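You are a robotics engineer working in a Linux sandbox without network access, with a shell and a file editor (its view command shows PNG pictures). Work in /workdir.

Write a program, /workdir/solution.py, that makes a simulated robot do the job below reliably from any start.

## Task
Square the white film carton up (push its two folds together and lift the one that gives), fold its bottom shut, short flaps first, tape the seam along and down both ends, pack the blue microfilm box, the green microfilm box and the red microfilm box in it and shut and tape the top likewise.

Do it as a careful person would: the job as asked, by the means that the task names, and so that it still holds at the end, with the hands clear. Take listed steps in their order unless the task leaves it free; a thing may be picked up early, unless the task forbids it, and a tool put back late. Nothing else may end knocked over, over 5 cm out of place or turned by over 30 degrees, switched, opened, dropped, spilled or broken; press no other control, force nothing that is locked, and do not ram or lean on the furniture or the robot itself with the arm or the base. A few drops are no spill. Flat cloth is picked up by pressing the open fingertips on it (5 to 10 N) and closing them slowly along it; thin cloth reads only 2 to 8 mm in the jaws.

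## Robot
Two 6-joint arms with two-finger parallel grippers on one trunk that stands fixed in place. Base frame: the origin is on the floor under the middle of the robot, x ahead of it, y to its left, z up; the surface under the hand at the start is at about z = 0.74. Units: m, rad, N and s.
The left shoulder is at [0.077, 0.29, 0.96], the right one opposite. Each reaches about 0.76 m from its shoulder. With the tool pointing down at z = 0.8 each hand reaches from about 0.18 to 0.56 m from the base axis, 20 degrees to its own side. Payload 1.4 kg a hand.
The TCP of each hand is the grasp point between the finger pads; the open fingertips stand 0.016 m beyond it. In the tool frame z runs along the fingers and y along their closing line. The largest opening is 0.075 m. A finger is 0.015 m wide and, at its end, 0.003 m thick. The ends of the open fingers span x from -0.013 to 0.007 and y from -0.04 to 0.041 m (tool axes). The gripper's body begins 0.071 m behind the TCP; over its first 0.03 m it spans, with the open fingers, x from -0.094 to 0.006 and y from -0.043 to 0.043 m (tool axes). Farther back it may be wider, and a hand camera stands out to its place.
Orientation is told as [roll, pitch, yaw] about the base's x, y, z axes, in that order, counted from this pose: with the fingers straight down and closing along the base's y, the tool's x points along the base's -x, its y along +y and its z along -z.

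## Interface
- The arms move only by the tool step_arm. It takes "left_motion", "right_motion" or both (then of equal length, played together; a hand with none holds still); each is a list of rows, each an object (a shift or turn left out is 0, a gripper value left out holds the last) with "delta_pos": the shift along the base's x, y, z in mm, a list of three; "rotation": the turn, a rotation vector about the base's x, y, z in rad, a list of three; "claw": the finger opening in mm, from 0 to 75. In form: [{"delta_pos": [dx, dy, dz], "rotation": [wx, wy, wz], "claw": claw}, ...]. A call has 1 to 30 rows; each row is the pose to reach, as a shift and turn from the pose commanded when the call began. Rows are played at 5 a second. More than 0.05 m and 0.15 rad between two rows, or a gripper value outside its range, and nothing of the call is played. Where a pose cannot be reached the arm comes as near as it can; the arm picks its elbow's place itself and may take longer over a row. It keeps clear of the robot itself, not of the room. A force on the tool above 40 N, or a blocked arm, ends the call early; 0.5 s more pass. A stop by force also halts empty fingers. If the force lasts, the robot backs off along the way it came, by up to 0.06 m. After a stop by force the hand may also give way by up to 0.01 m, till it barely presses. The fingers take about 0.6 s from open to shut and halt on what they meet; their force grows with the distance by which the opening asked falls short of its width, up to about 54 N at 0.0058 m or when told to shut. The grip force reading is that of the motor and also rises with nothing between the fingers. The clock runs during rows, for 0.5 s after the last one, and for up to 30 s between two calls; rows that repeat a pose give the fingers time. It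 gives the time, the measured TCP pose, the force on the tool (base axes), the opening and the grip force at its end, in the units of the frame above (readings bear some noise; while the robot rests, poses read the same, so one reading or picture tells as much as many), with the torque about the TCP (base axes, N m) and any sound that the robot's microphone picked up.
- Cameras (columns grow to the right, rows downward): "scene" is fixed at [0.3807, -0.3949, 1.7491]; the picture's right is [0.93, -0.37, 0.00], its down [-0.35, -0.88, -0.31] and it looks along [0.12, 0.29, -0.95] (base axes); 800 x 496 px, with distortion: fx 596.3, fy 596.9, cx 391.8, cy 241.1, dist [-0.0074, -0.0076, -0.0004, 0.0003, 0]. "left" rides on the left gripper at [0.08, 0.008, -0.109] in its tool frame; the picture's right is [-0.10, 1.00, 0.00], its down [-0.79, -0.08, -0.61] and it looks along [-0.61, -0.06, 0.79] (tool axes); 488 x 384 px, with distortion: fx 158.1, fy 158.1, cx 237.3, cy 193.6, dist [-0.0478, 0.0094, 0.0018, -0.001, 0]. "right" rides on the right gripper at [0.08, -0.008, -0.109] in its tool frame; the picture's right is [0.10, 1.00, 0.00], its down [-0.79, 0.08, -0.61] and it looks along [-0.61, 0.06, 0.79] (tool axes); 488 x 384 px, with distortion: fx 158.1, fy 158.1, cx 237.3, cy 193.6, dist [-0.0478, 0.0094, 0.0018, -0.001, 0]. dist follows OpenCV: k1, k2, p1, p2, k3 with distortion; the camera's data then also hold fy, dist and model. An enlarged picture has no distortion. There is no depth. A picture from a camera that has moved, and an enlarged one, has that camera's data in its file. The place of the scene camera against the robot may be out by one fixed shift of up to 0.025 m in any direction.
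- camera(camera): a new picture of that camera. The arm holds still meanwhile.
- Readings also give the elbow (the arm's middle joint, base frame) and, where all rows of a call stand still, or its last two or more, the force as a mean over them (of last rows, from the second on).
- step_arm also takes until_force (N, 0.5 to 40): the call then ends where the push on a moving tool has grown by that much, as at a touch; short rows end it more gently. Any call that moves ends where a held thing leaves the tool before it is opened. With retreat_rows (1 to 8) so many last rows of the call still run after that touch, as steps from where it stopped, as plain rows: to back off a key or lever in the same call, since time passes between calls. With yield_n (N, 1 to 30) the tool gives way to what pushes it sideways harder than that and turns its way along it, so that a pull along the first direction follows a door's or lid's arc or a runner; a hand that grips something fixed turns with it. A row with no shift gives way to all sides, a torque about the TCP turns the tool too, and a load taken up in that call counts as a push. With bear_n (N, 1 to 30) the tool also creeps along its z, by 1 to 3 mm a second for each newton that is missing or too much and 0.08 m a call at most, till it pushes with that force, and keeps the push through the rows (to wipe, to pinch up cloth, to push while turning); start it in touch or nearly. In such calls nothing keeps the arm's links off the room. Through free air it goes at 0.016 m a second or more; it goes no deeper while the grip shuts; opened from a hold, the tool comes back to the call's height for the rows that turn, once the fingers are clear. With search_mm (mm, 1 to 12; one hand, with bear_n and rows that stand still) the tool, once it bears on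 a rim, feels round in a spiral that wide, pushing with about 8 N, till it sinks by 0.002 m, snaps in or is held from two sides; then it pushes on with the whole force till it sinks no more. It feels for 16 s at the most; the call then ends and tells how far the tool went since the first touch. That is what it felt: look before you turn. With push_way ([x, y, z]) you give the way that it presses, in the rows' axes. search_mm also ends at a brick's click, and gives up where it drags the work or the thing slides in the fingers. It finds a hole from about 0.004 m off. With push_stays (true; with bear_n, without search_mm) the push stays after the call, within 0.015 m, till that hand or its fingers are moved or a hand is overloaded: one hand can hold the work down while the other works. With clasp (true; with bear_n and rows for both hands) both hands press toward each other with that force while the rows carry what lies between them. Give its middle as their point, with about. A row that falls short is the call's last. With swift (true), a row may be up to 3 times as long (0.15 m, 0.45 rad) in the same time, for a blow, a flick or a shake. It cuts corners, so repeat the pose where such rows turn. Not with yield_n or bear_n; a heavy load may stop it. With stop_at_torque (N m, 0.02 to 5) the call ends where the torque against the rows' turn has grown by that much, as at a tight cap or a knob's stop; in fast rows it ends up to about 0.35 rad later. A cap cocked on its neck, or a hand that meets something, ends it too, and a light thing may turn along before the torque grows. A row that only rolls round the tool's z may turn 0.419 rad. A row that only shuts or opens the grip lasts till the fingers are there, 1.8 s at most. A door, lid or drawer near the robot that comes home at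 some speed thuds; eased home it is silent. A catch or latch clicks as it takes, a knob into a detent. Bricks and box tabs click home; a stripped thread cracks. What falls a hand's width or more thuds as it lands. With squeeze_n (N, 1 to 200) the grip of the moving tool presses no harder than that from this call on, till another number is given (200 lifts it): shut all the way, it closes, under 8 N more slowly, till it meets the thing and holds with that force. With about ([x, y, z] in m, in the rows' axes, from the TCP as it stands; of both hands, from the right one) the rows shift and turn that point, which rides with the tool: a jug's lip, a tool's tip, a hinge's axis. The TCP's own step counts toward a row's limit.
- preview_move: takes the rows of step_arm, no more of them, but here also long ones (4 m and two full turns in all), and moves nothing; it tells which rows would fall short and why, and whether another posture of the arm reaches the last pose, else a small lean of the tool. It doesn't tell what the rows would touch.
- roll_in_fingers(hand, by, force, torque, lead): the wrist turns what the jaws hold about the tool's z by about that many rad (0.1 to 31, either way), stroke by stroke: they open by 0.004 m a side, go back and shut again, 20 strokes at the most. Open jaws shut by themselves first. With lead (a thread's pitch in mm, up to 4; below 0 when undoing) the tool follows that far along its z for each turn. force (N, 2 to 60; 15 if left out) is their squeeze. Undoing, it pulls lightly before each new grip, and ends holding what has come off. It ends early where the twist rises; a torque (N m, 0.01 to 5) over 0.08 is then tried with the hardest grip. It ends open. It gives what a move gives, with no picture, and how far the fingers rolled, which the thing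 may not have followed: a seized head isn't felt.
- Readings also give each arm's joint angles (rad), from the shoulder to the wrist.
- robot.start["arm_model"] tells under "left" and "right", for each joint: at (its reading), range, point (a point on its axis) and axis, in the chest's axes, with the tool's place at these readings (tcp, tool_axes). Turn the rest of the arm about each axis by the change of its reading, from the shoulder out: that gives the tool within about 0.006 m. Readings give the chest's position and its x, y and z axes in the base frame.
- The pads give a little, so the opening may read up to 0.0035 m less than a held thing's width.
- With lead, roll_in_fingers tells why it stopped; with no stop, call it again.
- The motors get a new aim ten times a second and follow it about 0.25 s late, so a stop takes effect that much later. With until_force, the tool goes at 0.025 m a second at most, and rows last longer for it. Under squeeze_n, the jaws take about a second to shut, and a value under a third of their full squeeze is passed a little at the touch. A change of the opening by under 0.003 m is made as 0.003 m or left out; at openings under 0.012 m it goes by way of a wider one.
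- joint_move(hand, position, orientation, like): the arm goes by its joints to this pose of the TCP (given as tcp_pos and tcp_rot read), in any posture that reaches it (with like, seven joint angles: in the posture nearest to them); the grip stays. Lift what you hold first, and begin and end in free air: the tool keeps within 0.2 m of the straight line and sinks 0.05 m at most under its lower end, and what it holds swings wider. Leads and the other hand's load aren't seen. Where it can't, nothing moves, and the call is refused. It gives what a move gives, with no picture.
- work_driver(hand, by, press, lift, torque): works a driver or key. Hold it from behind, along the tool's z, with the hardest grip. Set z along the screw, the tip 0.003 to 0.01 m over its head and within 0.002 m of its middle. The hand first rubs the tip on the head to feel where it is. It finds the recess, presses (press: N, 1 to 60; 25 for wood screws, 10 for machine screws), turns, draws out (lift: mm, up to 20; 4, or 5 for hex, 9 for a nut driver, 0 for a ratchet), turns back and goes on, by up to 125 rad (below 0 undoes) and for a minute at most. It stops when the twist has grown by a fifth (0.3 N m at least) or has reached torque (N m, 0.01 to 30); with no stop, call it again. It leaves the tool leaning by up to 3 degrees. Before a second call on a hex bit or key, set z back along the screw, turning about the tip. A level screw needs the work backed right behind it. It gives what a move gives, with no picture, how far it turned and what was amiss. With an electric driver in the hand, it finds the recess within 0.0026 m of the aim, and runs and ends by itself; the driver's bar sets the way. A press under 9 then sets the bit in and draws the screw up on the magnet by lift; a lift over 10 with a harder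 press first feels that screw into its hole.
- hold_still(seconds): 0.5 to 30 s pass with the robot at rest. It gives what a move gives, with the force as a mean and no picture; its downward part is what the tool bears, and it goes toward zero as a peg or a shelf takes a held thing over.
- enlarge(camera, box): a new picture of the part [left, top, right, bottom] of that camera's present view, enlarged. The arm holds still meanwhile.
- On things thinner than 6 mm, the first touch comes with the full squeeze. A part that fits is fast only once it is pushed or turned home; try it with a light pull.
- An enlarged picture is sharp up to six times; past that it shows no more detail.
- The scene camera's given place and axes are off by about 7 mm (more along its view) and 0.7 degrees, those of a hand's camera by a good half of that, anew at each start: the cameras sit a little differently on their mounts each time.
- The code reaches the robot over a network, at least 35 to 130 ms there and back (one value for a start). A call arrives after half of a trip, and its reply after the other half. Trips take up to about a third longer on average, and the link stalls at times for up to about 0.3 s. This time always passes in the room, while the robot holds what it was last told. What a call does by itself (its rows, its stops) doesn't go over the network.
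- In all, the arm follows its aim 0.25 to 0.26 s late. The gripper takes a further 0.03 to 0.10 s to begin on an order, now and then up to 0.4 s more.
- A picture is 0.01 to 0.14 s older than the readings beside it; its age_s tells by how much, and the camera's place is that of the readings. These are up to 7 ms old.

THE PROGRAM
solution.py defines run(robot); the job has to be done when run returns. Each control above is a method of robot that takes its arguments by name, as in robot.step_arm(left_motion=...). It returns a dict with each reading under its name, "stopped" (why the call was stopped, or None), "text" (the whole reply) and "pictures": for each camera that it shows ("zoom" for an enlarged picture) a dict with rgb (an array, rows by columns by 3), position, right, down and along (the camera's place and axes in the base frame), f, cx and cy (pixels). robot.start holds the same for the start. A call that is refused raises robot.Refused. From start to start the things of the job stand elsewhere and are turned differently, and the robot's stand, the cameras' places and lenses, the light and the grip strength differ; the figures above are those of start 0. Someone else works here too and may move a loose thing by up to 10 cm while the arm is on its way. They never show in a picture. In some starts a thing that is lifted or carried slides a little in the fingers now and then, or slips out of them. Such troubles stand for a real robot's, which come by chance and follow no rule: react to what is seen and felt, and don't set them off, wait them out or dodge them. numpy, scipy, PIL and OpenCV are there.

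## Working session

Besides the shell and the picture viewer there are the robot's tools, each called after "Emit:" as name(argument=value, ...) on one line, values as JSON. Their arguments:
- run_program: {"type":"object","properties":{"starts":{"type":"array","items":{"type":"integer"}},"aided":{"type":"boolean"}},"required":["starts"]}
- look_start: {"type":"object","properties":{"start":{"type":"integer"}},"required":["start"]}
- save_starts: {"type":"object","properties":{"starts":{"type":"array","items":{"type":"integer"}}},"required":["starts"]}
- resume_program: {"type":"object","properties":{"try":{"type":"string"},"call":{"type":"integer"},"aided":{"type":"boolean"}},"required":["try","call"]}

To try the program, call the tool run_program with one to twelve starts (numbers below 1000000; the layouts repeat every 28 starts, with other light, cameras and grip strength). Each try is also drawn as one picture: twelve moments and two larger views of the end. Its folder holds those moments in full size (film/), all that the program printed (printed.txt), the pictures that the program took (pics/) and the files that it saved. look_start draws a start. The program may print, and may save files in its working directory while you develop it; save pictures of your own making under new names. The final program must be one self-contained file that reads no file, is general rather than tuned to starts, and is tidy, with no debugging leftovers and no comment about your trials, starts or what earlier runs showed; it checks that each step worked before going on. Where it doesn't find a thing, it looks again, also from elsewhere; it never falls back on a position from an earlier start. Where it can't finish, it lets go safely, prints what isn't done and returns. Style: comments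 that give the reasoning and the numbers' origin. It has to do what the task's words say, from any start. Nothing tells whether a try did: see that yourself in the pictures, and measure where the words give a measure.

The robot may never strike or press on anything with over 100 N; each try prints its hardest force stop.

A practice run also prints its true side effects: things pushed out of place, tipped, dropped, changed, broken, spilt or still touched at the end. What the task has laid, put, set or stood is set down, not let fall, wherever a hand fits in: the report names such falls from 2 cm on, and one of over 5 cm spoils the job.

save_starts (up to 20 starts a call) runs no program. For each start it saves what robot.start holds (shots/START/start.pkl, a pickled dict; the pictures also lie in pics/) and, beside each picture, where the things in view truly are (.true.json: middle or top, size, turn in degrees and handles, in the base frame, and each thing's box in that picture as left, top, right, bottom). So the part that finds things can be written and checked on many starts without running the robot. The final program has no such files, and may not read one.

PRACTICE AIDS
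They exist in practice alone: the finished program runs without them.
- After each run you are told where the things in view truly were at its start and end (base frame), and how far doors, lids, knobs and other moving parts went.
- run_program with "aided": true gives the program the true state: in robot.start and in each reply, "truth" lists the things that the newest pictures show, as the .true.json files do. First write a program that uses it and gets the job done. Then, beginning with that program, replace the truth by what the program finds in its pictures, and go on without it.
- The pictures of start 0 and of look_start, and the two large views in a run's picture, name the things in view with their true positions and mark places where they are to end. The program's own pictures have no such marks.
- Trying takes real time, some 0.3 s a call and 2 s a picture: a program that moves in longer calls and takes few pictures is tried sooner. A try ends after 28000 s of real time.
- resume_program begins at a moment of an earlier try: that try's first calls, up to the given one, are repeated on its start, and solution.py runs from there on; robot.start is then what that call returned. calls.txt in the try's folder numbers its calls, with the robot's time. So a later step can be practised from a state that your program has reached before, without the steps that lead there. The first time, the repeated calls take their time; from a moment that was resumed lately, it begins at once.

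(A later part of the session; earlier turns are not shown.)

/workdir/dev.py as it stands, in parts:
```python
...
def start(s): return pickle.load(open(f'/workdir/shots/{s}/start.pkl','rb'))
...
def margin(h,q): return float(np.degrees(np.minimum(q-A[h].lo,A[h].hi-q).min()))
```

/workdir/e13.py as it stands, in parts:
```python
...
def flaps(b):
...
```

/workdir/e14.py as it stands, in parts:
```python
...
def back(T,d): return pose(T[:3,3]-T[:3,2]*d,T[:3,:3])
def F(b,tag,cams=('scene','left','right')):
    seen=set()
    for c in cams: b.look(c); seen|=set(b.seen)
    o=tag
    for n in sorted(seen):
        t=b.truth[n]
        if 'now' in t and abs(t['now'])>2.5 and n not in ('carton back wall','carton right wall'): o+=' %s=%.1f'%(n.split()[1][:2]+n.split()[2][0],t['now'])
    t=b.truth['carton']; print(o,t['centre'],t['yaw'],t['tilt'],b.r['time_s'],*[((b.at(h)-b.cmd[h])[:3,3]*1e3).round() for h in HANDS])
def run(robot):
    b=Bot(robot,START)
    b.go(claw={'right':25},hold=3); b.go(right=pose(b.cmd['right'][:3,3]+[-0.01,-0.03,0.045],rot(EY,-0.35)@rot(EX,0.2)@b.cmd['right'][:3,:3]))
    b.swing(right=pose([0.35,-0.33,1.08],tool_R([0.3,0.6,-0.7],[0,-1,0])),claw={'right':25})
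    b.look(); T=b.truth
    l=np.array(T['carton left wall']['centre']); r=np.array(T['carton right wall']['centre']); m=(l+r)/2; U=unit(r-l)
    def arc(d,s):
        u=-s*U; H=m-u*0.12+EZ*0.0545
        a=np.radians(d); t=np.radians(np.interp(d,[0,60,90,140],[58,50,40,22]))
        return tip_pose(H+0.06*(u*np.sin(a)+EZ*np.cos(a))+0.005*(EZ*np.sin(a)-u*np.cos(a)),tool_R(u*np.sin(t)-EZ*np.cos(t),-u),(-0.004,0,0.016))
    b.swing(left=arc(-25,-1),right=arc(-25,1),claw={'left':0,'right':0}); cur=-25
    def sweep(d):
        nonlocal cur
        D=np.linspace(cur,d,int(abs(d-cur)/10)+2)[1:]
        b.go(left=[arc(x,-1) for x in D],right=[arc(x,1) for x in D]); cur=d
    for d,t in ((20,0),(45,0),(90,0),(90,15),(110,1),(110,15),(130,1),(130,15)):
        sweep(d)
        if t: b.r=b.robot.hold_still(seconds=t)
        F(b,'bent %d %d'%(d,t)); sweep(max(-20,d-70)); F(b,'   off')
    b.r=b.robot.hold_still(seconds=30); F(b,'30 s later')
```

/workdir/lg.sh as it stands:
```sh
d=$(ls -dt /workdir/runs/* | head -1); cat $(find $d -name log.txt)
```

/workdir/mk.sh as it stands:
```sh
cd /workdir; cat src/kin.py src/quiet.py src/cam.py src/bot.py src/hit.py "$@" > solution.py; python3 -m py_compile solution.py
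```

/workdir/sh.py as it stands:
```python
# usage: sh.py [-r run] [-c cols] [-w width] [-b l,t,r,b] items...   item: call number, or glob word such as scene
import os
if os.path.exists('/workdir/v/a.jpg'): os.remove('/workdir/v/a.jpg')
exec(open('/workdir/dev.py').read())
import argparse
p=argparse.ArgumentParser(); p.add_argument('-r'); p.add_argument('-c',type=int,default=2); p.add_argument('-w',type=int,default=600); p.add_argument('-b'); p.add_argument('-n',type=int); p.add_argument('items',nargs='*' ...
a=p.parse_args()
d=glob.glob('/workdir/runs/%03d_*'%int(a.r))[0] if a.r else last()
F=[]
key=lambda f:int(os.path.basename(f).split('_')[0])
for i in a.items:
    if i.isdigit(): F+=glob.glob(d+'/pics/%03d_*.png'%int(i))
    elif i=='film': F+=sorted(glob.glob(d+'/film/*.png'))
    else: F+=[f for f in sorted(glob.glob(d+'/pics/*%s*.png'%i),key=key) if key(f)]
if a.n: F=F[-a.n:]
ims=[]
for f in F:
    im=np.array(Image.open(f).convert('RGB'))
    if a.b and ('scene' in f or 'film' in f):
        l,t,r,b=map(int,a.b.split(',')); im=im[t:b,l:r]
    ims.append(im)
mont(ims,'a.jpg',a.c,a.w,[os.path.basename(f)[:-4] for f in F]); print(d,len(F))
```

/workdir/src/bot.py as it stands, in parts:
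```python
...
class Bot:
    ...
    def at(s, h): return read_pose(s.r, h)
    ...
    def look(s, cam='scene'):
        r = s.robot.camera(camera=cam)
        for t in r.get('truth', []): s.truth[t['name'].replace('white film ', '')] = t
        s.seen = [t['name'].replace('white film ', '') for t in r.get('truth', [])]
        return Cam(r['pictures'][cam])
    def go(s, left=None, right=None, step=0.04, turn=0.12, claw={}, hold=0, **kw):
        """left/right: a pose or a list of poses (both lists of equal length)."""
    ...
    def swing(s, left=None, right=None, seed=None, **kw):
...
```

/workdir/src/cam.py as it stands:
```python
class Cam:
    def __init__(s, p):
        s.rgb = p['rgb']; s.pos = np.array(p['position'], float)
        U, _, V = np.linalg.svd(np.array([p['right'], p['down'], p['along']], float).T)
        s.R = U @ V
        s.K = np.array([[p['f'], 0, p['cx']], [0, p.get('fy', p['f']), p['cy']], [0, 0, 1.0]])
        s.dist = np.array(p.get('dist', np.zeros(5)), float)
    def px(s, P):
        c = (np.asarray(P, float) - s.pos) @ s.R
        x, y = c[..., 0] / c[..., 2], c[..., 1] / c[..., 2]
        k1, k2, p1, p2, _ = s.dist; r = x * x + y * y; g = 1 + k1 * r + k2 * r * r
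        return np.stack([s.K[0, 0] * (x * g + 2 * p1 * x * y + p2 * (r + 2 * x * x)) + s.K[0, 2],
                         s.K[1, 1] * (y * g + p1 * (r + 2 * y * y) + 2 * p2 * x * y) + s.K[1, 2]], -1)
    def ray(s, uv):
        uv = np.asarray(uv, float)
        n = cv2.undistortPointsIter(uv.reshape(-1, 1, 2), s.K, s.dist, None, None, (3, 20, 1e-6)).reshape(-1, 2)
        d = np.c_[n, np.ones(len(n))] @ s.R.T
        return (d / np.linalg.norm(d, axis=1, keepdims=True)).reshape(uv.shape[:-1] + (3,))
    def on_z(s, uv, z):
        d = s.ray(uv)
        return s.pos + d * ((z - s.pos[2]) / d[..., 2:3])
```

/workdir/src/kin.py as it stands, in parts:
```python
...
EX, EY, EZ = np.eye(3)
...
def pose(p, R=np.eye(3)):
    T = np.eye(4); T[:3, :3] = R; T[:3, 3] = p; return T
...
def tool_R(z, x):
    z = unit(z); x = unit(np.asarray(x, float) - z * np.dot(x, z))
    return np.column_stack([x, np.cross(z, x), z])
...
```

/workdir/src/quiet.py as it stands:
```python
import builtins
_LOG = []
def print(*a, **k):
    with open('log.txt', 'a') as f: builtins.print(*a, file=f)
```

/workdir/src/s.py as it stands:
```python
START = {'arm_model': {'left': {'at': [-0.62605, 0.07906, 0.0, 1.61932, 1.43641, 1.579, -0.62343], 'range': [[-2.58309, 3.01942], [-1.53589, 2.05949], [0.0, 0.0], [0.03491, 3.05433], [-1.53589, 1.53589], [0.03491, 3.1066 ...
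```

View /workdir/v/a.jpg

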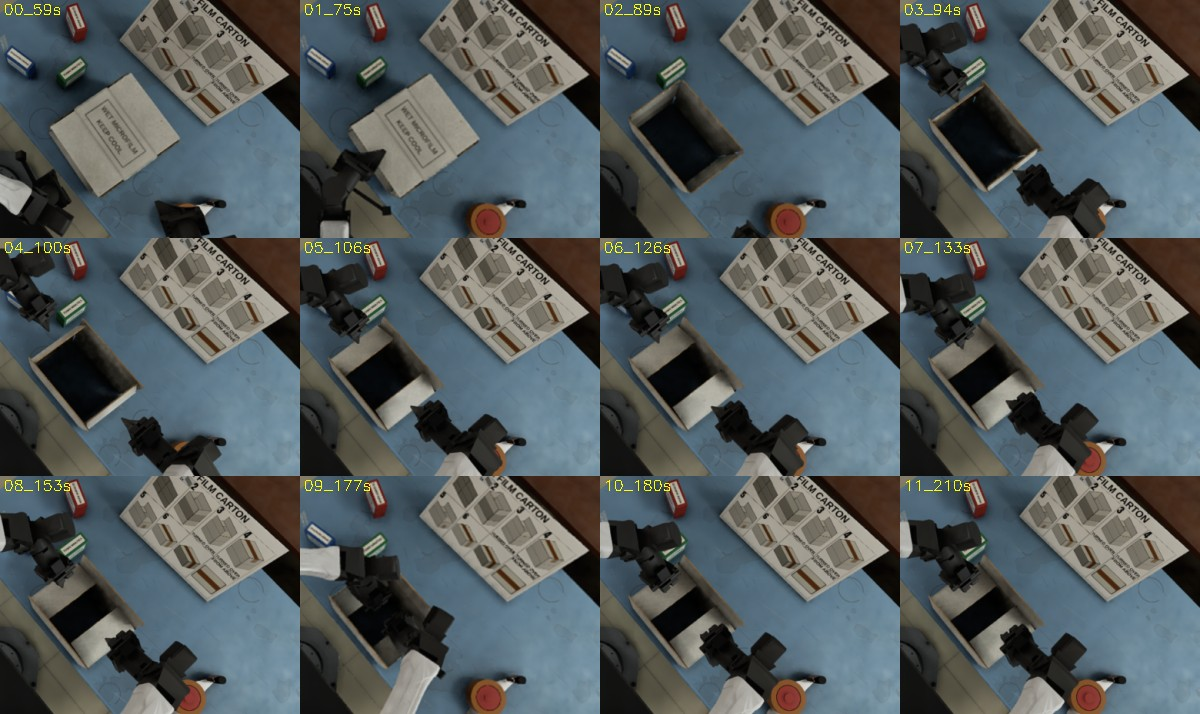

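```bash
cd /workdir && grep " 12[56]\.[0-9] s" runs/026_start27/calls.txt; python3 - <<'EOF'
s=open('e14.py').read()
open('src/t.py','w').write(s[:s.index('def run')])
open('e15.py','w').write('''
def run(robot):
    b=Bot(robot,START)
    b.swing(left=pose([0.3,0.25,1.02],tool_R([0.3,-0.3,-0.8],[-1,0,0])))
    b.look(); T=b.truth
    k=np.array(T['carton back wall']['centre']); y=np.radians(T['carton']['yaw']); u=np.array([np.cos(y),np.sin(y),0]); w=np.cross(EZ,u)
    H=k+EZ*0.058
    def G(d,bk=0,m=0):
        a=np.radians(d); e=EZ*np.cos(a)-w*np.sin(a); a+=np.radians(m); e2=EZ*np.cos(a)-w*np.sin(a); g=np.radians(35)
        return back(pose(H+e*0.068+u*0.03,tool_R(-e2*np.cos(g)-u*np.sin(g),u)),bk)
    b.go(right=pose([0.4,-0.25,1.03],b.cmd['right'][:3,:3]))
    b.swing(right=G(0,0.045,20),claw={'right':40}); b.go(right=G(0,0,8),step=0.01); b.go(right=G(2,0,4),claw={'right':0},hold=3); F(b,'grip')
    cur=2
    for d in (10,20,30,45,60):
        b.go(right=[G(x) for x in np.linspace(cur,d,5)[1:]]); cur=d; F(b,'to %d'%d)
''')
EOF
sh mk.sh src/s.py src/t.py e15.py
```

```text
74 126.0 s step_arm
75 126.1 s camera
76 126.1 s camera
77 126.2 s camera
```

Emit:
resume_program(try="026_start27", call=74, aided=true)

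```text
start 27: the program crashed; ended at 130 s after 2 calls; force stops 0; side effects: none; picture: runs/027_start27/film.png
truly, at the start (base frame, m): white film carton middle [0.47, -0.134, 0.742], turned -98.0 degrees; blue microfilm box middle [0.436, 0.24, 0.789], turned 102.0 degrees; white film carton inside top [0.419, -0.126, 0.828], turned -98.0 degrees; green microfilm box middle [0.547, 0.079, 0.789], turned 19.0 degrees; red microfilm box middle [0.672, 0.229, 0.789], turned 69.0 degrees; white film carton left bottom flap middle [0.379, -0.085, 0.749], turned to 0.0 degrees (shut 90.0, open 0.0); white film carton front bottom flap middle [0.37, -0.12, 0.742], turned to 0.0 degrees (shut 90.0, open 0.0); white film carton back bottom flap middle [0.346, -0.288, 0.752], turned to 0.0 degrees (shut 90.0, open 0.0); white film carton left wall middle [0.475, -0.099, 0.749], turned to 2.0 degrees (shut 90.0, open 0.0); white film carton back wall middle [0.447, -0.302, 0.752], turned to 178.0 degrees (shut 90.0, open 0.0); white film carton left top flap middle [0.572, -0.112, 0.749], turned to 0.0 degrees (shut 90.0, open 0.0); white film carton front top flap middle [0.571, -0.148, 0.742], turned to 0.0 degrees (shut 90.0, open 0.0); white film carton back top flap middle [0.547, -0.316, 0.752], turned to 0.0 degrees (shut 90.0, open 0.0)
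truly, at the end (base frame, m): white film carton middle [0.32, -0.08, 0.884], turned -91.0 degrees; blue microfilm box middle [0.436, 0.24, 0.789], turned 102.0 degrees; white film carton inside top [0.407, -0.081, 0.936], turned -91.0 degrees; green microfilm box middle [0.544, 0.102, 0.789], turned -2.0 degrees; red microfilm box middle [0.672, 0.229, 0.789], turned 69.0 degrees; white film carton right bottom flap middle [0.407, -0.17, 0.962], turned to 56.6 degrees (shut 90.0, open 0.0); white film carton right wall middle [0.405, -0.206, 0.884], turned to 87.8 degrees (shut 90.0, open 0.0); white film carton back bottom flap middle [0.494, -0.089, 0.985], turned to -1.2 degrees (shut 90.0, open 0.0); white film carton front bottom flap middle [0.319, -0.08, 0.985], turned to -1.5 degrees (shut 90.0, open 0.0); white film carton back wall middle [0.494, -0.089, 0.884], turned to 92.2 degrees (shut 90.0, open 0.0); white film carton left bottom flap middle [0.407, 0.002, 0.962], turned to 56.3 degrees (shut 90.0, open 0.0); white film carton right top flap middle [0.405, -0.206, 0.787], turned to 0.0 degrees (shut 90.0, open 0.0); white film carton back top flap middle [0.493, -0.089, 0.783], turned to 0.7 degrees (shut 90.0, open 0.0); white film carton front top flap middle [0.321, -0.08, 0.783], turned to 0.9 degrees (shut 90.0, open 0.0); white film carton left wall middle [0.409, 0.038, 0.884], turned to 87.8 degrees (shut 90.0, open 0.0); white film carton left top flap middle [0.409, 0.038, 0.787], turned to -0.0 degrees (shut 90.0, open 0.0)
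truly, parts that move: white film carton left bottom flap turns from 90 (shut) to 0 (open) degrees: 0 at the start, 0 to 96.3 on the way, 56.3 at the end; white film carton front bottom flap turns from 90 (shut) to 0 (open) degrees: 0 at the start, -1.5 to 0.4 on the way, -1.5 at the end; white film carton back bottom flap turns from 90 (shut) to 0 (open) degrees: 0 at the start, -1.2 to 3.6 on the way, -1.2 at the end; white film carton left wall turns from 90 (shut) to 0 (open) degrees: 2 at the start, 2 to 87.8 on the way, 87.8 at the end; white film carton back wall turns from 90 (shut) to 0 (open) degrees: 178 at the start, 92.2 to 178 on the way, 92.2 at the end; white film carton left top flap turns from 90 (shut) to 0 (open) degrees: 0 at the start, 0 to 0 on the way, -0 at the end; white film carton front top flap turns from 90 (shut) to 0 (open) degrees: 0 at the start, 0 to 1.5 on the way, 0.9 at the end; white film carton back top flap turns from 90 (shut) to 0 (open) degrees: 0 at the start, 0 to 0.7 on the way, 0.7 at the end
Traceback (most recent call last):
  File "solution.py", line 222, in run
    b.go(right=pose([0.4,-0.25,1.03],b.cmd['right'][:3,:3]))
    ~~~~^^^^^^^^^^^^^^^^^^^^^^^^^^^^^^^^^^^^^^^^^^^^^^^^^^^^
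  File "solution.py", line 118, in go
    if e > 0.002: print('UNREACHABLE', h, i, len(rows[h]), T[:3, 3], q, e); s.bad(e); break
                                                                            ~~~~~^^^
  File "solution.py", line 90, in bad
    if e > 0.02: raise SystemError('unreachable')
                 ^^^^^^^^^^^^^^^^^^^^^^^^^^^^^^^^
SystemError: unreachable
```

```bash
cd /workdir && sh lg.sh; python3 sh.py -c 3 -w 400 -n 6 left
```

```text
UNREACHABLE right 1 2 [ 0.4  -0.25  1.03] [-0.1802  0.3461  1.3596  1.5359  0.627  -1.8578] 0.03745891606890077Traceback (most recent call last):
  File "/workdir/sh.py", line 22, in <module>
    mont(ims,'a.jpg',a.c,a.w,[os.path.basename(f)[:-4] for f in F]); print(d,len(F))
    ~~~~^^^^^^^^^^^^^^^^^^^^^^^^^^^^^^^^^^^^^^^^^^^^^^^^^^^^^^^^^^^
  File "<string>", line 13, in mont
ValueError: max() iterable argument is empty
```

View /workdir/v/a.jpg

```text
The path /workdir/v/a.jpg does not exist. Please provide a valid path.
```

```bash
cd /workdir && mkdir -p p && cat > p/00_geo.py <<'EOF'
import math
import cv2
import numpy as np
from scipy.spatial.transform import Rotation

EX, EY, EZ = np.eye(3)
DOWN = np.diag([-1.0, 1.0, -1.0])          # tool axes at roll = pitch = yaw = 0
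HANDS = ("left", "right")
SIDE = {"left": 1.0, "right": -1.0}        # sign of y on each hand's own side
OTHER = {"left": "right", "right": "left"}
TIP = np.array([0.0, 0.0, 0.016])          # fingertips in the tool frame
rad = np.radians


class Failed(Exception):
    """A step that did not work."""


# ---------------------------------------------------------------- geometry

def unit(v):
    v = np.asarray(v, float)
    return v / np.linalg.norm(v)


def rot(axis, angle):
    return cv2.Rodrigues(unit(axis) * angle)[0]


def rotvec(R):
    return Rotation.from_matrix(R).as_rotvec()


def pose(p, R=np.eye(3)):
    T = np.eye(4)
    T[:3, :3], T[:3, 3] = R, p
    return T


def inv(T):
    return pose(-T[:3, :3].T @ T[:3, 3], T[:3, :3].T)


def app(T, points):
    return np.asarray(points, float) @ T[:3, :3].T + T[:3, 3]


def axes(z, x):
    """The rotation whose z is as given and whose x is as near to the given one as can be."""
    z = unit(z)
    x = unit(np.asarray(x, float) - z * np.dot(x, z))
    return np.column_stack([x, np.cross(z, x), z])


def tip_pose(p, R, tip=TIP):
    """The tool pose that brings the tool's point `tip` to p."""
    return pose(np.asarray(p, float) - R @ np.asarray(tip, float), R)


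def moved(T, shift):
    return pose(T[:3, 3] + shift, T[:3, :3])


def raised(T, height):
    return moved(T, EZ * height)


def backed(T, distance):
    return moved(T, -T[:3, 2] * distance)


def between(A, B, f):
    turn = rotvec(B[:3, :3] @ A[:3, :3].T)
    return pose(A[:3, 3] + f * (B[:3, 3] - A[:3, 3]), cv2.Rodrigues(turn * f)[0] @ A[:3, :3])


def apart(A, B):
    """Distance and angle between two poses."""
    cosine = (np.trace(A[:3, :3].T @ B[:3, :3]) - 1) / 2
    return np.linalg.norm(A[:3, 3] - B[:3, 3]), math.acos(min(1.0, max(-1.0, cosine)))


def wrap(angle, period=2 * np.pi):
    return (angle + period / 2) % period - period / 2


def flat_pose(x, y, yaw, z=0.0):
    return pose([x, y, z], rot(EZ, yaw))


def yaw_of(T):
    return math.atan2(T[1, 0], T[0, 0])


EOF
cat > p/10_arm.py <<'EOF'
# ---------------------------------------------------------------- the arms

JOINTS = [0, 1, 3, 4, 5, 6]                # of the seven readings the third is a fixed dummy


class Arm:
    """Kinematics from robot.start: a yaw joint, three parallel pitch joints, a wrist yaw and a roll."""

    def __init__(self, start, hand):
        model = start["arm_model"][hand]
        chest = pose(start["chest position"], np.array(start["chest axes"]).T)
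        self.at = np.array(model["at"])[JOINTS]
        self.axis = np.array([unit(chest[:3, :3] @ model["axis"][i]) for i in JOINTS])
        self.point = app(chest, np.array(model["point"])[JOINTS])
        self.lo, self.hi = np.array(model["range"])[JOINTS].T
        tool = np.array(model["tool_axes"])
        self.tool = chest @ pose(model["tcp"], axes(tool[2], tool[0]))
        # The last two axes meet in the wrist point, which is fixed in the tool and lies in the arm's plane.
        self.point[4] += self.axis[4] * np.dot(self.point[5] - self.point[4], self.axis[4])
        self.wrist = app(inv(self.tool), self.point[4])
        self.heading = math.atan2(*(self.point[3] - self.point[0])[1::-1])
        plane = (self.point - self.point[0]) @ rot(EZ, self.heading)
        self.shoulder = plane[1, [0, 2]]
        links = np.diff(plane[1:5, [0, 2]], axis=0)
        self.length, self.slope = np.hypot(*links.T), np.arctan2(links[:, 1], links[:, 0])
        self.sense = -np.sign(self.axis[1:4] @ rot(EZ, self.heading)[:, 1])

    def chain(self, q):
        """The tool's pose and the joints' places."""
        T, points = np.eye(4), []
        for axis, point, turn in zip(self.axis, self.point, q - self.at):
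            points.append(T[:3, :3] @ point + T[:3, 3])
            R = cv2.Rodrigues(axis * turn)[0]
            T = T @ pose(point - R @ point, R)
        return T @ self.tool, np.array(points)

    def fk(self, q):
        return self.chain(q)[0]

    def ik(self, T, margin=0.02):
        """The joint angles for a tool pose, or None if any comes nearer to its stop than margin."""
        wrist = app(T, self.wrist) - self.point[0]
        heading = math.atan2(wrist[1], wrist[0])
        along = T[:3, 2] @ rot(EZ, heading)
        pitch = math.atan2(along[2], along[0])
        r = math.hypot(wrist[0], wrist[1]) - self.shoulder[0] - self.length[2] * math.cos(pitch)
        h = wrist[2] - self.shoulder[1] - self.length[2] * math.sin(pitch)
        a, b = self.length[:2]
        cosine = (r * r + h * h - a * a - b * b) / (2 * a * b)
        if abs(cosine) > 0.985:            # a straight elbow has no stiffness along the arm to plan on
            return None
        bend = math.acos(cosine)
        upper = math.atan2(h, r) + math.atan2(b * math.sin(bend), a + b * cosine)
        change = wrap(np.array([upper, upper - bend, pitch]) - self.slope)
        q = self.at.copy()
        q[0] += wrap(heading - self.heading) * np.sign(self.axis[0, 2])
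        q[1:4] += self.sense * wrap(np.diff(change, prepend=0.0))
        if np.any(q[:4] < self.lo[:4] + margin) or np.any(q[:4] > self.hi[:4] - margin):
            return None
        # What is left of the orientation is a turn about the fifth axis and then one about the sixth.
        rest = self.tool[:3, :3] @ self.fk(q)[:3, :3].T @ T[:3, :3] @ self.tool[:3, :3].T
        five, six = self.axis[4:]
        turn = math.atan2(np.dot(np.cross(six, rest @ six), five), np.dot(six, rest @ six))
        rest = rot(five, -turn) @ rest
        q[4] += turn
        q[5] = wrap(q[5] + math.atan2(np.dot(np.cross(five, rest @ five), six), np.dot(five, rest @ five)))
        return q if np.all(q > self.lo + margin) and np.all(q < self.hi - margin) else None

    def balls(self, q, on_tool):
        """The arm and what rides on its tool, as rows of x, y, z, radius."""
        T, joint = self.chain(q)
        links = [np.c_[np.linspace(joint[i], joint[i + 1], n), np.full(n, radius)]
                 for i, n, radius in ((3, 3, 0.04), (2, 8, 0.04), (1, 7, 0.045))]
        return np.vstack([np.c_[app(T, on_tool[:, :3]), on_tool[:, 3]]] + links)


def gripper_balls(opening):
    """The gripper in its own frame, as the hand and scene cameras show it: wedge-shaped fingers, flat on
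    the +x side and slanted on the other, then the rail, the motor, the wrist and the camera on its stalk."""
    balls = []
    for z in (0.016, 0.006, -0.005, -0.018, -0.032, -0.046, -0.06):
        slant = np.interp(-z, [-0.016, 0.03, 0.06], [-0.006, -0.045, -0.095])
        thick = np.interp(-z, [-0.016, 0.009, 0.065], [0.003, 0.007, 0.026])
        for x in np.linspace(slant, 0.007, int((0.007 - slant) / 0.022) + 2):
            balls += [(x, s * (opening / 2 + t), z, 0.0) for s in (-1, 1) for t in (0.0, thick)]
    balls += [(x, y, -0.081, 0.012) for x in np.linspace(-0.085, -0.005, 5) for y in np.linspace(-0.033, 0.033, 4)]
    balls += [(-0.044, 0, z, 0.032) for z in (-0.11, -0.135, -0.167)]
    balls += [(x, 0, -0.122, 0.01) for x in (0.0, 0.02, 0.04, 0.06)] + [(0.087, 0, -0.12, 0.02)]
    return np.array(balls)


class Room:
    """Obstacles as boxes, each a pose and its half sizes."""

    def __init__(self, boxes):
        self.names = list(boxes)
        self.R = np.array([T[:3, :3] for T, _ in boxes.values()])
        self.middle = np.array([T[:3, 3] for T, _ in boxes.values()])
        self.half = np.array([half for _, half in boxes.values()], float)

    def gaps(self, balls):
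        """How far each box is from the nearest ball."""
        d = np.abs((balls[None, :, :3] - self.middle[:, None]) @ self.R) - self.half[:, None]
        return (np.linalg.norm(np.maximum(d, 0), axis=2) + np.minimum(d.max(2), 0) - balls[:, 3]).min(1)


def ball_gap(a, b):
    return (np.linalg.norm(a[:, None, :3] - b[None, :, :3], axis=2) - a[:, 3:] - b[:, 3]).min()


def find_way(start, goal, free, lo, hi):
    """Joint angles leading from start to goal through free postures: straight if that is free, else by
    two trees grown toward each other (RRT-connect), and then with its corners cut."""
    def clear(a, b):
        n = int(np.abs(b - a).max() / 0.04) + 1
        order = sorted(range(1, n + 1), key=lambda i: -(i & -i))      # coarse to fine, to fail early
        return all(free(a + (b - a) * i / n) for i in order)

    def grow(tree, target):
        i = int(np.argmin(np.linalg.norm(np.array([path[-1] for path in tree]) - target, axis=1)))
        step = target - tree[i][-1]
        q = tree[i][-1] + step * min(1.0, 0.35 / max(np.abs(step).max(), 1e-9))
        if not clear(tree[i][-1], q):
            return None
        tree.append(tree[i] + [q])
        return q

    if clear(start, goal):
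        return [start, goal]
    dice = np.random.default_rng(0)
    trees = [[start]], [[goal]]
    for k in range(1500):
        one, other = trees[k % 2], trees[1 - k % 2]
        around = start + (goal - start) * dice.random()
        q = grow(one, np.clip(around + dice.normal(0, 0.4 + k / 600, 6), lo, hi))
        met = q
        while met is not None:
            met = grow(other, q)
            if met is not None and np.allclose(met, q):
                way = trees[0][-1] + trees[1][-1][-2::-1]
                for _ in range(40):
                    i, j = sorted(dice.integers(0, len(way), 2))
                    if j > i + 1 and clear(way[i], way[j]):
                        way = way[:i + 1] + way[j:]
                return way
    return None


EOF
python3 - <<'EOF'
import pickle,time
exec(open('/workdir/p/00_geo.py').read()); exec(open('/workdir/p/10_arm.py').read())
for s in (6,3):
  S=pickle.load(open(f'/workdir/shots/{s}/start.pkl','rb'))
  for h in HANDS:
    A=Arm(S,h); rng=np.random.default_rng(1); bad=0; err=[]; t=time.time()
    for i in range(1000):
        q=rng.uniform([-1,-0.5,0.4,-1.5,0.1,-2],[1.5,1.5,2.8,1.5,3.0,2]); T=A.fk(q); r=A.ik(T)
        if r is None or np.abs(r-q).max()>0.05: bad+=1
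        else: err.append(apart(A.fk(r),T))
    print(h,bad,np.max(err,0),time.time()-t,A.wrist,A.length,A.sense)
print(len(gripper_balls(0)))
EOF
```

```text
left 29 [7.11205314e-05 0.00000000e+00] 0.38359856605529785 [-4.39779282e-02  2.72887272e-05 -1.66301379e-01] [0.26404496 0.2522128  0.07401474] [-1. -1. -1.]
right 28 [6.34030259e-05 0.00000000e+00] 0.39263010025024414 [-4.40653350e-02 -3.58304259e-05 -1.66223276e-01] [0.26396655 0.25225394 0.07401974] [-1. -1. -1.]
left 29 [6.80273998e-05 0.00000000e+00] 0.3817119598388672 [-4.40728415e-02  1.13463256e-05 -1.66288805e-01] [0.26395833 0.2522362  0.07402631] [-1. -1. -1.]
right 29 [0.00011158 0.        ] 0.39385104179382324 [-4.39171525e-02 -1.91971581e-05 -1.66296494e-01] [0.26403019 0.25227818 0.07396637] [-1. -1. -1.]
128
```

```bash
cd /workdir && cat > p/20_hands.py <<'EOF'
# ---------------------------------------------------------------- moving

class Hands:
    """Both arms: what they were last told, where they are, and moves along lines or round obstacles."""

    def __init__(self, robot):
        self.robot = robot
        self.reply = robot.start
        self.arm = {h: Arm(robot.start, h) for h in HANDS}
        self.aim = {h: self.at(h) for h in HANDS}
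        self.load = {h: np.zeros((0, 4)) for h in HANDS}       # balls of what is carried, in the tool frame
        self.boxes = {}                                         # the obstacles

    def at(self, hand):
        turn = Rotation.from_euler("xyz", self.reply[hand + "_tcp_rot"]).as_matrix()
        return pose(self.reply[hand + "_tcp_pos"], turn @ DOWN)

    def joints(self, hand):
        return np.array(self.reply[hand + "_joint angles"])[JOINTS]

    def width(self, hand):
        return self.reply[hand + "_width"]

    def lag(self, hand):
        """How far the tool is from its aim: with these soft joints the best measure of a push."""
        return self.at(hand)[:3, 3] - self.aim[hand][:3, 3]

    def shape(self, hand, opening=None):
        return np.vstack([gripper_balls(self.width(hand) if opening is None else opening), self.load[hand]])

    def wait(self, seconds):
        while seconds > 0:
            self.reply = self.robot.hold_still(seconds=min(30, max(0.5, seconds)))
            seconds -= 30

    def line(self, left=None, right=None, step=0.03, turn=0.1, claw=None, rest=0, **options):
        """Straight moves through one pose or a list of them for each hand, by step and turn a row, with
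        `rest` still rows at the end. claw gives openings in m. False if the robot ended the move early."""
        claw = claw or {}
        ways = {h: [self.aim[h]] + (T if isinstance(T, list) else [T])
                for h, T in zip(HANDS, (left, right)) if T is not None}
        count = max([len(w) for w in ways.values()] + [2])
        ways.update({h: [self.aim[h]] * count for h in claw if h not in ways})
        rows = {h: [] for h in ways}
        for k in range(count - 1):
            n = max(1, math.ceil(max(max(np.divide(apart(w[k], w[k + 1]), (step, turn))) for w in ways.values())))
            for h, w in ways.items():
                rows[h] += [between(w[k], w[k + 1], (i + 1) / n) for i in range(n)]
        rows = {h: r + r[-1:] * rest for h, r in rows.items()}
        for first in range(0, len(next(iter(rows.values()))), 30):
            motion = {}
            for h, r in rows.items():
                aim = self.aim[h]
                motion[h + "_motion"] = [
                    {"delta_pos": (1e3 * (T[:3, 3] - aim[:3, 3])).tolist(),
                     "rotation": rotvec(T[:3, :3] @ aim[:3, :3].T).tolist(),
                     **({"claw": 1e3 * claw[h]} if h in claw else {})} for T in r[first:first + 30]]
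            self.reply = self.robot.step_arm(**motion, **options)
            if self.reply["stopped"] or "out of reach" in self.reply["text"]:
                for h in rows:             # after a stop the robot counts on from where the tool is
                    self.aim[h] = self.at(h)
                return False
            for h, r in rows.items():
                self.aim[h] = r[first:first + 30][-1]
        return True

    def go(self, *poses, **options):
        if not self.line(*poses, **options):
            raise Failed("a move was cut short: " + (self.reply["stopped"] or "out of reach"))

    def move(self, hand, poses, claw=None, **options):
        self.go(**{hand: poses}, claw=None if claw is None else {hand: claw}, **options)

    def jaws(self, hand, opening, **options):
        self.go(claw={hand: opening}, rest=2, **options)

    def room(self, ignore=()):
        return Room({name: box for name, box in self.boxes.items() if not name.startswith(tuple(ignore))})

    def clearance(self, hand, poses, opening=None, ignore=(), margin=0.05):
        """The least gap to the obstacles over these poses; -1 if one of them is out of reach."""
        room, shape, least = self.room(ignore), self.shape(hand, opening), 1.0
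        joints = [self.arm[hand].ik(T, margin) for T in poses]
        if any(q is None for q in joints):
            return -1.0
        for q in joints:
            least = min(least, room.gaps(self.arm[hand].balls(q, shape)).min())
        return least

    def travel(self, hand, goal, claw=None, ignore=(), margin=0.03, upright=None, step=0.04):
        """Bring one hand to a pose, round the obstacles and the other arm."""
        arm, other = self.arm[hand], OTHER[hand]
        start, end = arm.ik(self.aim[hand], 0.0), arm.ik(goal, 0.0)
        if end is None:
            raise Failed("a pose is out of the %s arm's reach" % hand)
        start = self.joints(hand) if start is None else start
        room = self.room(ignore)
        shape = np.vstack([self.shape(hand), gripper_balls(claw)]) if claw is not None else self.shape(hand)
        fellow = self.arm[other].balls(self.joints(other), gripper_balls(self.width(other)))[::2]

        def gaps(q):
            balls = arm.balls(q, shape)
            return np.append(room.gaps(balls), ball_gap(balls[::2], fellow) - ARM_GAP)

        # What is nearer than the margin at either end may be passed as near as that, but only near that end.
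        ends = [(q, np.minimum(gaps(q), margin) - 0.003) for q in (start, end)]

        def free(q):
            need = np.min([least + 0.06 * np.abs(q - there).max() for there, least in ends], axis=0)
            return (np.all(gaps(q) > np.minimum(need, margin - 0.003))
                    and (upright is None or upright(arm.fk(q))))

        way = find_way(start, end, free, np.maximum(arm.lo + 0.05, [-1.6, -1, 0.3, -2, 0, -3]), arm.hi - 0.05)
        if way is None:
            raise Failed("no free way for the %s arm" % hand)
        poses = []
        for a, b in zip(way, way[1:]):
            n = int(max(np.abs(b - a).max() / 0.09, apart(arm.fk(a), arm.fk(b))[0] / (0.8 * step))) + 1
            poses += [arm.fk(a + (b - a) * (i + 1) / n) for i in range(n)] + [arm.fk(b)]
        self.move(hand, poses[:-1], claw, step=step + 0.008, turn=0.145)


ARM_GAP = 0.03


EOF
cat > src/dv.py <<'EOF'
np.set_printoptions(precision=3, suppress=True, linewidth=220)
import builtins
_log = open('log.txt', 'w')
def print(*a): builtins.print(*a, file=_log, flush=True)
def carton_boxes(C, flaps={}):
    """C: frame at the middle of the tube; x = u (length), y = v (to the top), z = front -> back."""
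    B = {}
    for n, out, half, hh, along in (('f', -EZ, 0.085, 0.058, 0.12), ('b', EZ, 0.085, 0.058, 0.12), ('l', -EX, 0.12, 0.0545, 0.085), ('r', EX, 0.12, 0.0545, 0.085)):
        side = np.cross(EY, out)
        B['c'+n] = (C @ pose(out * (half + 0.00175), np.column_stack([side, EY, out])), np.array([along, hh, 0.00175]))
        for e, sg in (('B', -1), ('T', 1)):
            a = np.radians(flaps.get(n + e, 0)); d = sg * EY * np.cos(a) - out * np.sin(a); nn = out * np.cos(a) + sg * EY * np.sin(a)
            B['c'+n + e] = (C @ pose(out * half + sg * EY * hh + d * 0.0425 + nn * 0.00175, np.column_stack([np.cross(d, nn), d, nn])), np.array([along, 0.0425, 0.00175]))
    return B
class Dev(Hands):
    def __init__(s, robot):
        if 'arm_model' not in robot.start: robot.start.update(START)
        super().__init__(robot); s.truth = {}
        s.boxes = {'table': (pose([0.7, 0, 0.69]), [0.53, 1, 0.05]), 'chest': (pose([0.0, 0, 0.7]), [0.11, 0.2, 0.2])}
    def look(s, cam='scene'):
        r = s.robot.camera(camera=cam)
        for t in r.get('truth', []): s.truth[t['name'].replace('white film ', '')] = t
        s.seen = [t['name'].replace('white film ', '') for t in r.get('truth', [])]
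    def F(b, tag, cams=('scene', 'left', 'right')):
        seen = set()
        for c in cams: b.look(c); seen |= set(b.seen)
        o = tag
        for n in sorted(seen):
            t = b.truth[n]
            if 'now' in t and abs(t['now']) > 2.5 and n not in ('carton back wall', 'carton right wall'): o += ' %s=%.1f' % (n.split()[1][:2] + n.split()[2][0], t['now'])
            elif 'gun' in n: o += ' gun %s y%.0f t%.0f' % (t['centre'], t['yaw'], t['tilt'])
            elif not any(k in n for k in ('carton', 'box', 'leaflet')): o += ' NEW %s' % t
        t = b.truth.get('carton')
        if t: o += ' C %s y%.0f t%.0f' % (t['centre'], t['yaw'], t['tilt'])
        print(o, 't=%.1f' % b.reply['time_s'], *[(b.lag(h) * 1e3).round() for h in HANDS], *[l for l in b.reply['text'].split('\n') if 'sound' in l or 'heard' in l])
    def line(s, *a, **k):
        ok = super().line(*a, **k)
        if not ok: print('STOP', s.reply['stopped'], [l[-110:] for l in s.reply['text'].split('\n') if 'reach' in l])
        return ok
    def tube(s):
        T = s.truth; f = np.array(T['carton']['centre']); k = np.array(T['carton back wall']['centre']); y = rad(T['carton']['yaw'])
        u = np.array([np.cos(y), np.sin(y), 0]); return pose((f + k) / 2, axes(k - f - u * ((k - f) @ u), u))
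    def world(s):
        T = s.truth
        fl = {n.split()[1][0] + n.split()[2][0].upper(): t['now'] for n, t in T.items() if 'flap' in n}
        s.boxes.update(carton_boxes(s.tube(), fl))
        for n, t in T.items():
            if 'box' in n: s.boxes[n] = (flat_pose(*t['centre'][:2], rad(t['yaw']), 0.789), [0.049, 0.02, 0.049])
            if 'gun' in n: s.boxes['gun'] = (flat_pose(*t['centre'][:2], rad(t['yaw']), 0.769), [0.154, 0.063, 0.029])
EOF
cat > mk.sh <<'EOF'
cd /workdir; cat p/00_geo.py p/10_arm.py p/20_hands.py src/s.py src/dv.py "$@" > solution.py; python3 -m py_compile solution.py
EOF
cat > e15.py <<'EOF'
def run(robot):
    b=Dev(robot); b.F('start'); b.world()
    b.travel('left',pose([0.3,0.25,1.02],axes([0.4,-0.4,-0.7],[-1,0,0])))
    T=b.truth
    k=np.array(T['carton back wall']['centre']); y=np.radians(T['carton']['yaw']); u=np.array([np.cos(y),np.sin(y),0]); w=np.cross(EZ,u)
    H=k+EZ*0.058
    def G(d,bk=0,m=0):
        a=np.radians(d); e=EZ*np.cos(a)-w*np.sin(a); a+=np.radians(m); e2=EZ*np.cos(a)-w*np.sin(a); g=np.radians(35)
        return backed(pose(H+e*0.068+u*0.03,axes(-e2*np.cos(g)-u*np.sin(g),u)),bk)
    print([b.arm['right'].ik(T) is not None for T in (G(0,0.045,25),G(0,0,10),G(2,0,8),G(10),G(60))])
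    b.travel('right',G(0,0.045,25),0.04); b.line(right=G(0,0,10),step=0.01); b.line(right=G(2,0,8),claw={'right':0},rest=3); b.F('grip')
    cur=2
    for d in (10,20,30,45,60):
        b.line(right=[G(x) for x in np.linspace(cur,d,3)[1:]] if d>10 else G(d)); cur=d; b.F('to %d'%d)
EOF
sh mk.sh e15.py
```

```text
(no output)
```

Emit:
resume_program(try="026_start27", call=74, aided=true)

```text
start 27: the program ran to its end; ended at 143 s after 30 calls; force stops 0; side effects: none; picture: runs/028_start27/film.png
truly, at the start (base frame, m): white film carton middle [0.47, -0.134, 0.742], turned -98.0 degrees; blue microfilm box middle [0.436, 0.24, 0.789], turned 102.0 degrees; white film carton inside top [0.419, -0.126, 0.828], turned -98.0 degrees; green microfilm box middle [0.547, 0.079, 0.789], turned 19.0 degrees; red microfilm box middle [0.672, 0.229, 0.789], turned 69.0 degrees; white film carton left bottom flap middle [0.379, -0.085, 0.749], turned to 0.0 degrees (shut 90.0, open 0.0); white film carton front bottom flap middle [0.37, -0.12, 0.742], turned to 0.0 degrees (shut 90.0, open 0.0); white film carton back bottom flap middle [0.346, -0.288, 0.752], turned to 0.0 degrees (shut 90.0, open 0.0); white film carton left wall middle [0.475, -0.099, 0.749], turned to 2.0 degrees (shut 90.0, open 0.0); white film carton back wall middle [0.447, -0.302, 0.752], turned to 178.0 degrees (shut 90.0, open 0.0); white film carton left top flap middle [0.572, -0.112, 0.749], turned to 0.0 degrees (shut 90.0, open 0.0); white film carton front top flap middle [0.571, -0.148, 0.742], turned to 0.0 degrees (shut 90.0, open 0.0); white film carton back top flap middle [0.547, -0.316, 0.752], turned to 0.0 degrees (shut 90.0, open 0.0)
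truly, at the end (base frame, m): white film carton middle [0.311, -0.023, 0.884], turned -106.0 degrees; blue microfilm box middle [0.436, 0.24, 0.789], turned 102.0 degrees; white film carton inside top [0.394, -0.047, 0.936], turned -106.0 degrees; green microfilm box middle [0.544, 0.102, 0.789], turned -2.0 degrees; red microfilm box middle [0.672, 0.229, 0.789], turned 69.0 degrees; white film carton back bottom flap middle [0.477, -0.074, 0.985], turned to 0.2 degrees (shut 90.0, open 0.0); white film carton right bottom flap middle [0.371, -0.132, 0.962], turned to 56.5 degrees (shut 90.0, open 0.0); white film carton back wall middle [0.477, -0.075, 0.884], turned to 91.3 degrees (shut 90.0, open 0.0); white film carton left bottom flap middle [0.417, 0.034, 0.962], turned to 56.2 degrees (shut 90.0, open 0.0); white film carton front bottom flap middle [0.31, -0.023, 0.985], turned to -1.2 degrees (shut 90.0, open 0.0); white film carton right wall middle [0.361, -0.166, 0.884], turned to 88.7 degrees (shut 90.0, open 0.0); white film carton left wall middle [0.428, 0.068, 0.884], turned to 88.7 degrees (shut 90.0, open 0.0); white film carton back top flap middle [0.476, -0.074, 0.783], turned to 1.0 degrees (shut 90.0, open 0.0); white film carton right top flap middle [0.36, -0.167, 0.786], turned to -1.2 degrees (shut 90.0, open 0.0); white film carton front top flap middle [0.315, -0.024, 0.783], turned to 5.1 degrees (shut 90.0, open 0.0); white film carton left top flap middle [0.427, 0.067, 0.786], turned to 1.3 degrees (shut 90.0, open 0.0)
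truly, parts that move: white film carton left bottom flap turns from 90 (shut) to 0 (open) degrees: 0 at the start, 0 to 56.5 on the way, 56.2 at the end; white film carton front bottom flap turns from 90 (shut) to 0 (open) degrees: 0 at the start, -1.5 to 0 on the way, -1.2 at the end; white film carton back bottom flap turns from 90 (shut) to 0 (open) degrees: 0 at the start, -1.2 to 4.3 on the way, 0.2 at the end; white film carton left wall turns from 90 (shut) to 0 (open) degrees: 2 at the start, 2 to 89.9 on the way, 88.7 at the end; white film carton back wall turns from 90 (shut) to 0 (open) degrees: 178 at the start, 90.1 to 178 on the way, 91.3 at the end; white film carton left top flap turns from 90 (shut) to 0 (open) degrees: 0 at the start, 0 to 2.2 on the way, 1.3 at the end; white film carton front top flap turns from 90 (shut) to 0 (open) degrees: 0 at the start, 0 to 17.1 on the way, 5.1 at the end; white film carton back top flap turns from 90 (shut) to 0 (open) degrees: 0 at the start, 0 to 1 on the way, 1 at the end
```

```bash
cd /workdir && sh lg.sh; python3 sh.py -c 3 -w 400 -n 6 left
```

```text
start leb=56.3 lew=87.8 rib=56.6 C [0.32, -0.08, 0.884] y-91 t90 t=126.0 [0. 0. 0.] [0. 0. 0.]
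[True, True, True, True, True]
grip bab=4.2 frt=3.1 leb=56.3 lew=89.9 rib=56.7 C [0.318, -0.086, 0.884] y-91 t89 t=134.8 [-0.  0.  0.] [-5. -0.  2.]
to 10 bab=4.2 frt=7.5 leb=56.3 lew=89.9 rib=56.7 C [0.311, -0.086, 0.883] y-91 t89 t=135.8 [-0.  0.  0.] [-3. -1.  3.]
to 20 bab=4.3 frt=17.1 leb=56.3 lew=89.9 rib=56.7 C [0.295, -0.085, 0.88] y-91 t88 t=136.9 [-0.  0.  0.] [-9. -0.  4.]
STOP stopped in row 2 (right hand): the arm was blocked; the commanded pose is now the measured one []
to 30 bab=4.3 frt=16.6 leb=56.4 lew=89.9 rib=56.7 rit=-2.6 C [0.293, -0.081, 0.88] y-91 t87 t=138.5 [-0. -0.  0.] [0. 0. 0.]
STOP stopped in row 4 (right hand): the arm was blocked; the commanded pose is now the measured one []
to 45 bab=4.3 frt=14.1 leb=56.5 lew=89.9 rib=56.7 C [0.296, -0.071, 0.88] y-92 t87 t=140.5 [-0. -0.  0.] [0. 0. 0.]
STOP stopped in row 4 (right hand): the arm was blocked (hand on something outside); the commanded pose is now the measured one []
to 60 frt=5.1 leb=56.2 lew=88.7 rib=56.5 C [0.311, -0.023, 0.884] y-106 t90 t=142.8 [-0. -0.  0.] [0. 0. 0.]
/workdir/runs/028_start27 6
```

View /workdir/v/a.jpg

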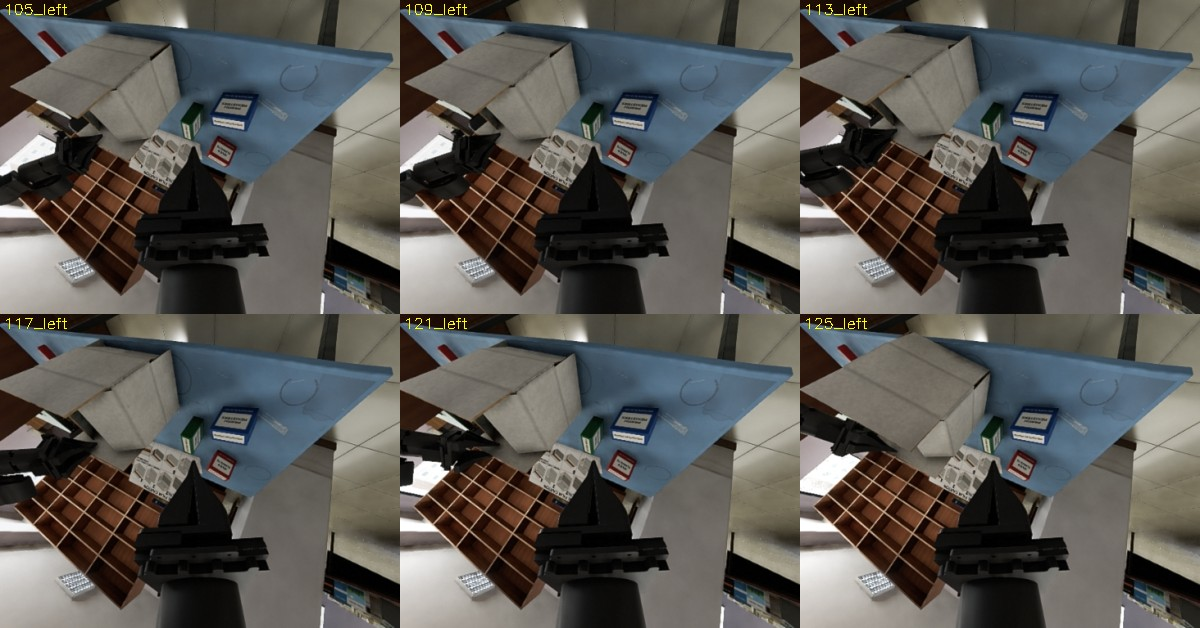

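```bash
cd /workdir && cat > dev.py <<'EOF'
import json,pickle,glob,os,sys,time,itertools
from PIL import Image
for f in ['p/00_geo','p/10_arm','src/cam']: exec(open(f'/workdir/{f}.py').read())
np.set_printoptions(precision=3, suppress=True, linewidth=220)
def loadpic(path):
    path=path.replace('.png','')
    p=json.load(open(path+'.json')); p['rgb']=np.array(Image.open(path+'.png').convert('RGB')); return p
def start(s): return pickle.load(open(f'/workdir/shots/{s}/start.pkl','rb'))
def last(n=0): return sorted(glob.glob('/workdir/runs/*'),key=os.path.getmtime)[-1-n]
def mont(ims,out,cols=3,w=None,labels=None):
    ims=[np.array(Image.open(i).convert('RGB')) if isinstance(i,str) else i for i in ims]
    w=w or ims[0].shape[1]
    ims=[cv2.resize(i,(w,int(i.shape[0]*w/i.shape[1])),interpolation=cv2.INTER_AREA if w<i.shape[1] else cv2.INTER_CUBIC) for i in ims]
    h=max(i.shape[0] for i in ims); R=(len(ims)+cols-1)//cols
    W=np.zeros((R*h,cols*w,3),np.uint8)
    for k,i in enumerate(ims):
        if i.ndim==2: i=np.dstack([i]*3)
        i=i.copy()
        if labels: cv2.putText(i,str(labels[k]),(3,14),0,0.5,(255,255,0),1)
        W[k//cols*h:k//cols*h+i.shape[0],k%cols*w:k%cols*w+w]=i
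    Image.fromarray(W).save('/workdir/v/'+out,quality=90)
S6=start(6); A={h:Arm(S6,h) for h in HANDS}
_s=open('/workdir/src/dv.py').read(); exec(_s[_s.index('def carton_boxes'):_s.index('class Dev')])
EOF
cat > t4.py <<'EOF'
exec(open('dev.py').read())
def grasp(al,flip,xg=-0.08):
    z=EX*np.cos(al)-EZ*np.sin(al); x=flip*(EX*np.sin(al)+EZ*np.cos(al))
    return pose([xg-0.141,0.033,0],axes(z,x))
def gun(p,t,phi):
    x=-EZ*np.cos(phi)-t*np.sin(phi); return pose(p,axes(np.cross(EZ,t),x))
res=[]
for th in range(0,360,15):
  t=np.array([np.cos(rad(th)),np.sin(rad(th)),0])
  for al in (30,45,60,75,90,105,120,135):
    for flip in (1,-1):
      G=grasp(rad(al),flip); ok=[]
      for x in (0.33,0.42,0.51):
        for y in (-0.25,-0.15,-0.05,0.05):
          good=True
          for top in (0.945,0.86):
            c=np.array([x,y,top])
            st=[(c-t*0.136-EZ*0.05,(-15,-25)),(c-t*0.136+EZ*0.012,(-10,)),(c-t*0.12+EZ*0.0125,(10,25)),(c+EZ*0.0125,(15,30,45,60)),(c+t*0.136+EZ*0.012,(70,85)),(c+t*0.136-EZ*0.06,(90,)),(c+t*0.136-EZ*0.06,(72,))]
            for p,ph in st:
              if not any(A['right'].ik(gun(p,t,rad(f))@G,0.05) is not None for f in ph): good=False; break
            if not good: break
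          if good: ok.append((x,y))
      if ok: print(th,al,flip,len(ok),ok if len(ok)<7 else '')
EOF
python3 t4.py
```

```text
75 90 1 2 [(0.33, -0.25), (0.42, -0.25)]
90 75 1 2 [(0.42, -0.25), (0.51, -0.25)]
90 90 1 5 [(0.33, -0.25), (0.33, -0.15), (0.42, -0.25), (0.42, -0.15), (0.51, -0.25)]
105 75 1 4 [(0.42, -0.25), (0.42, -0.15), (0.51, -0.25), (0.51, -0.15)]
105 90 1 4 [(0.33, -0.15), (0.42, -0.15), (0.51, -0.25), (0.51, -0.15)]
105 105 1 2 [(0.51, -0.15), (0.51, -0.05)]
120 75 1 6 [(0.33, -0.15), (0.33, -0.05), (0.42, -0.15), (0.42, -0.05), (0.51, -0.15), (0.51, -0.05)]
120 90 1 6 [(0.33, -0.15), (0.33, -0.05), (0.42, -0.15), (0.42, -0.05), (0.51, -0.15), (0.51, -0.05)]
120 105 1 3 [(0.42, 0.05), (0.51, -0.05), (0.51, 0.05)]
135 75 1 4 [(0.33, -0.05), (0.33, 0.05), (0.42, -0.05), (0.42, 0.05)]
135 90 1 6 [(0.33, -0.05), (0.33, 0.05), (0.42, -0.05), (0.42, 0.05), (0.51, -0.05), (0.51, 0.05)]
135 105 1 2 [(0.42, 0.05), (0.51, 0.05)]
150 60 1 1 [(0.33, 0.05)]
150 75 1 2 [(0.33, 0.05), (0.42, 0.05)]
150 90 1 1 [(0.33, 0.05)]
```

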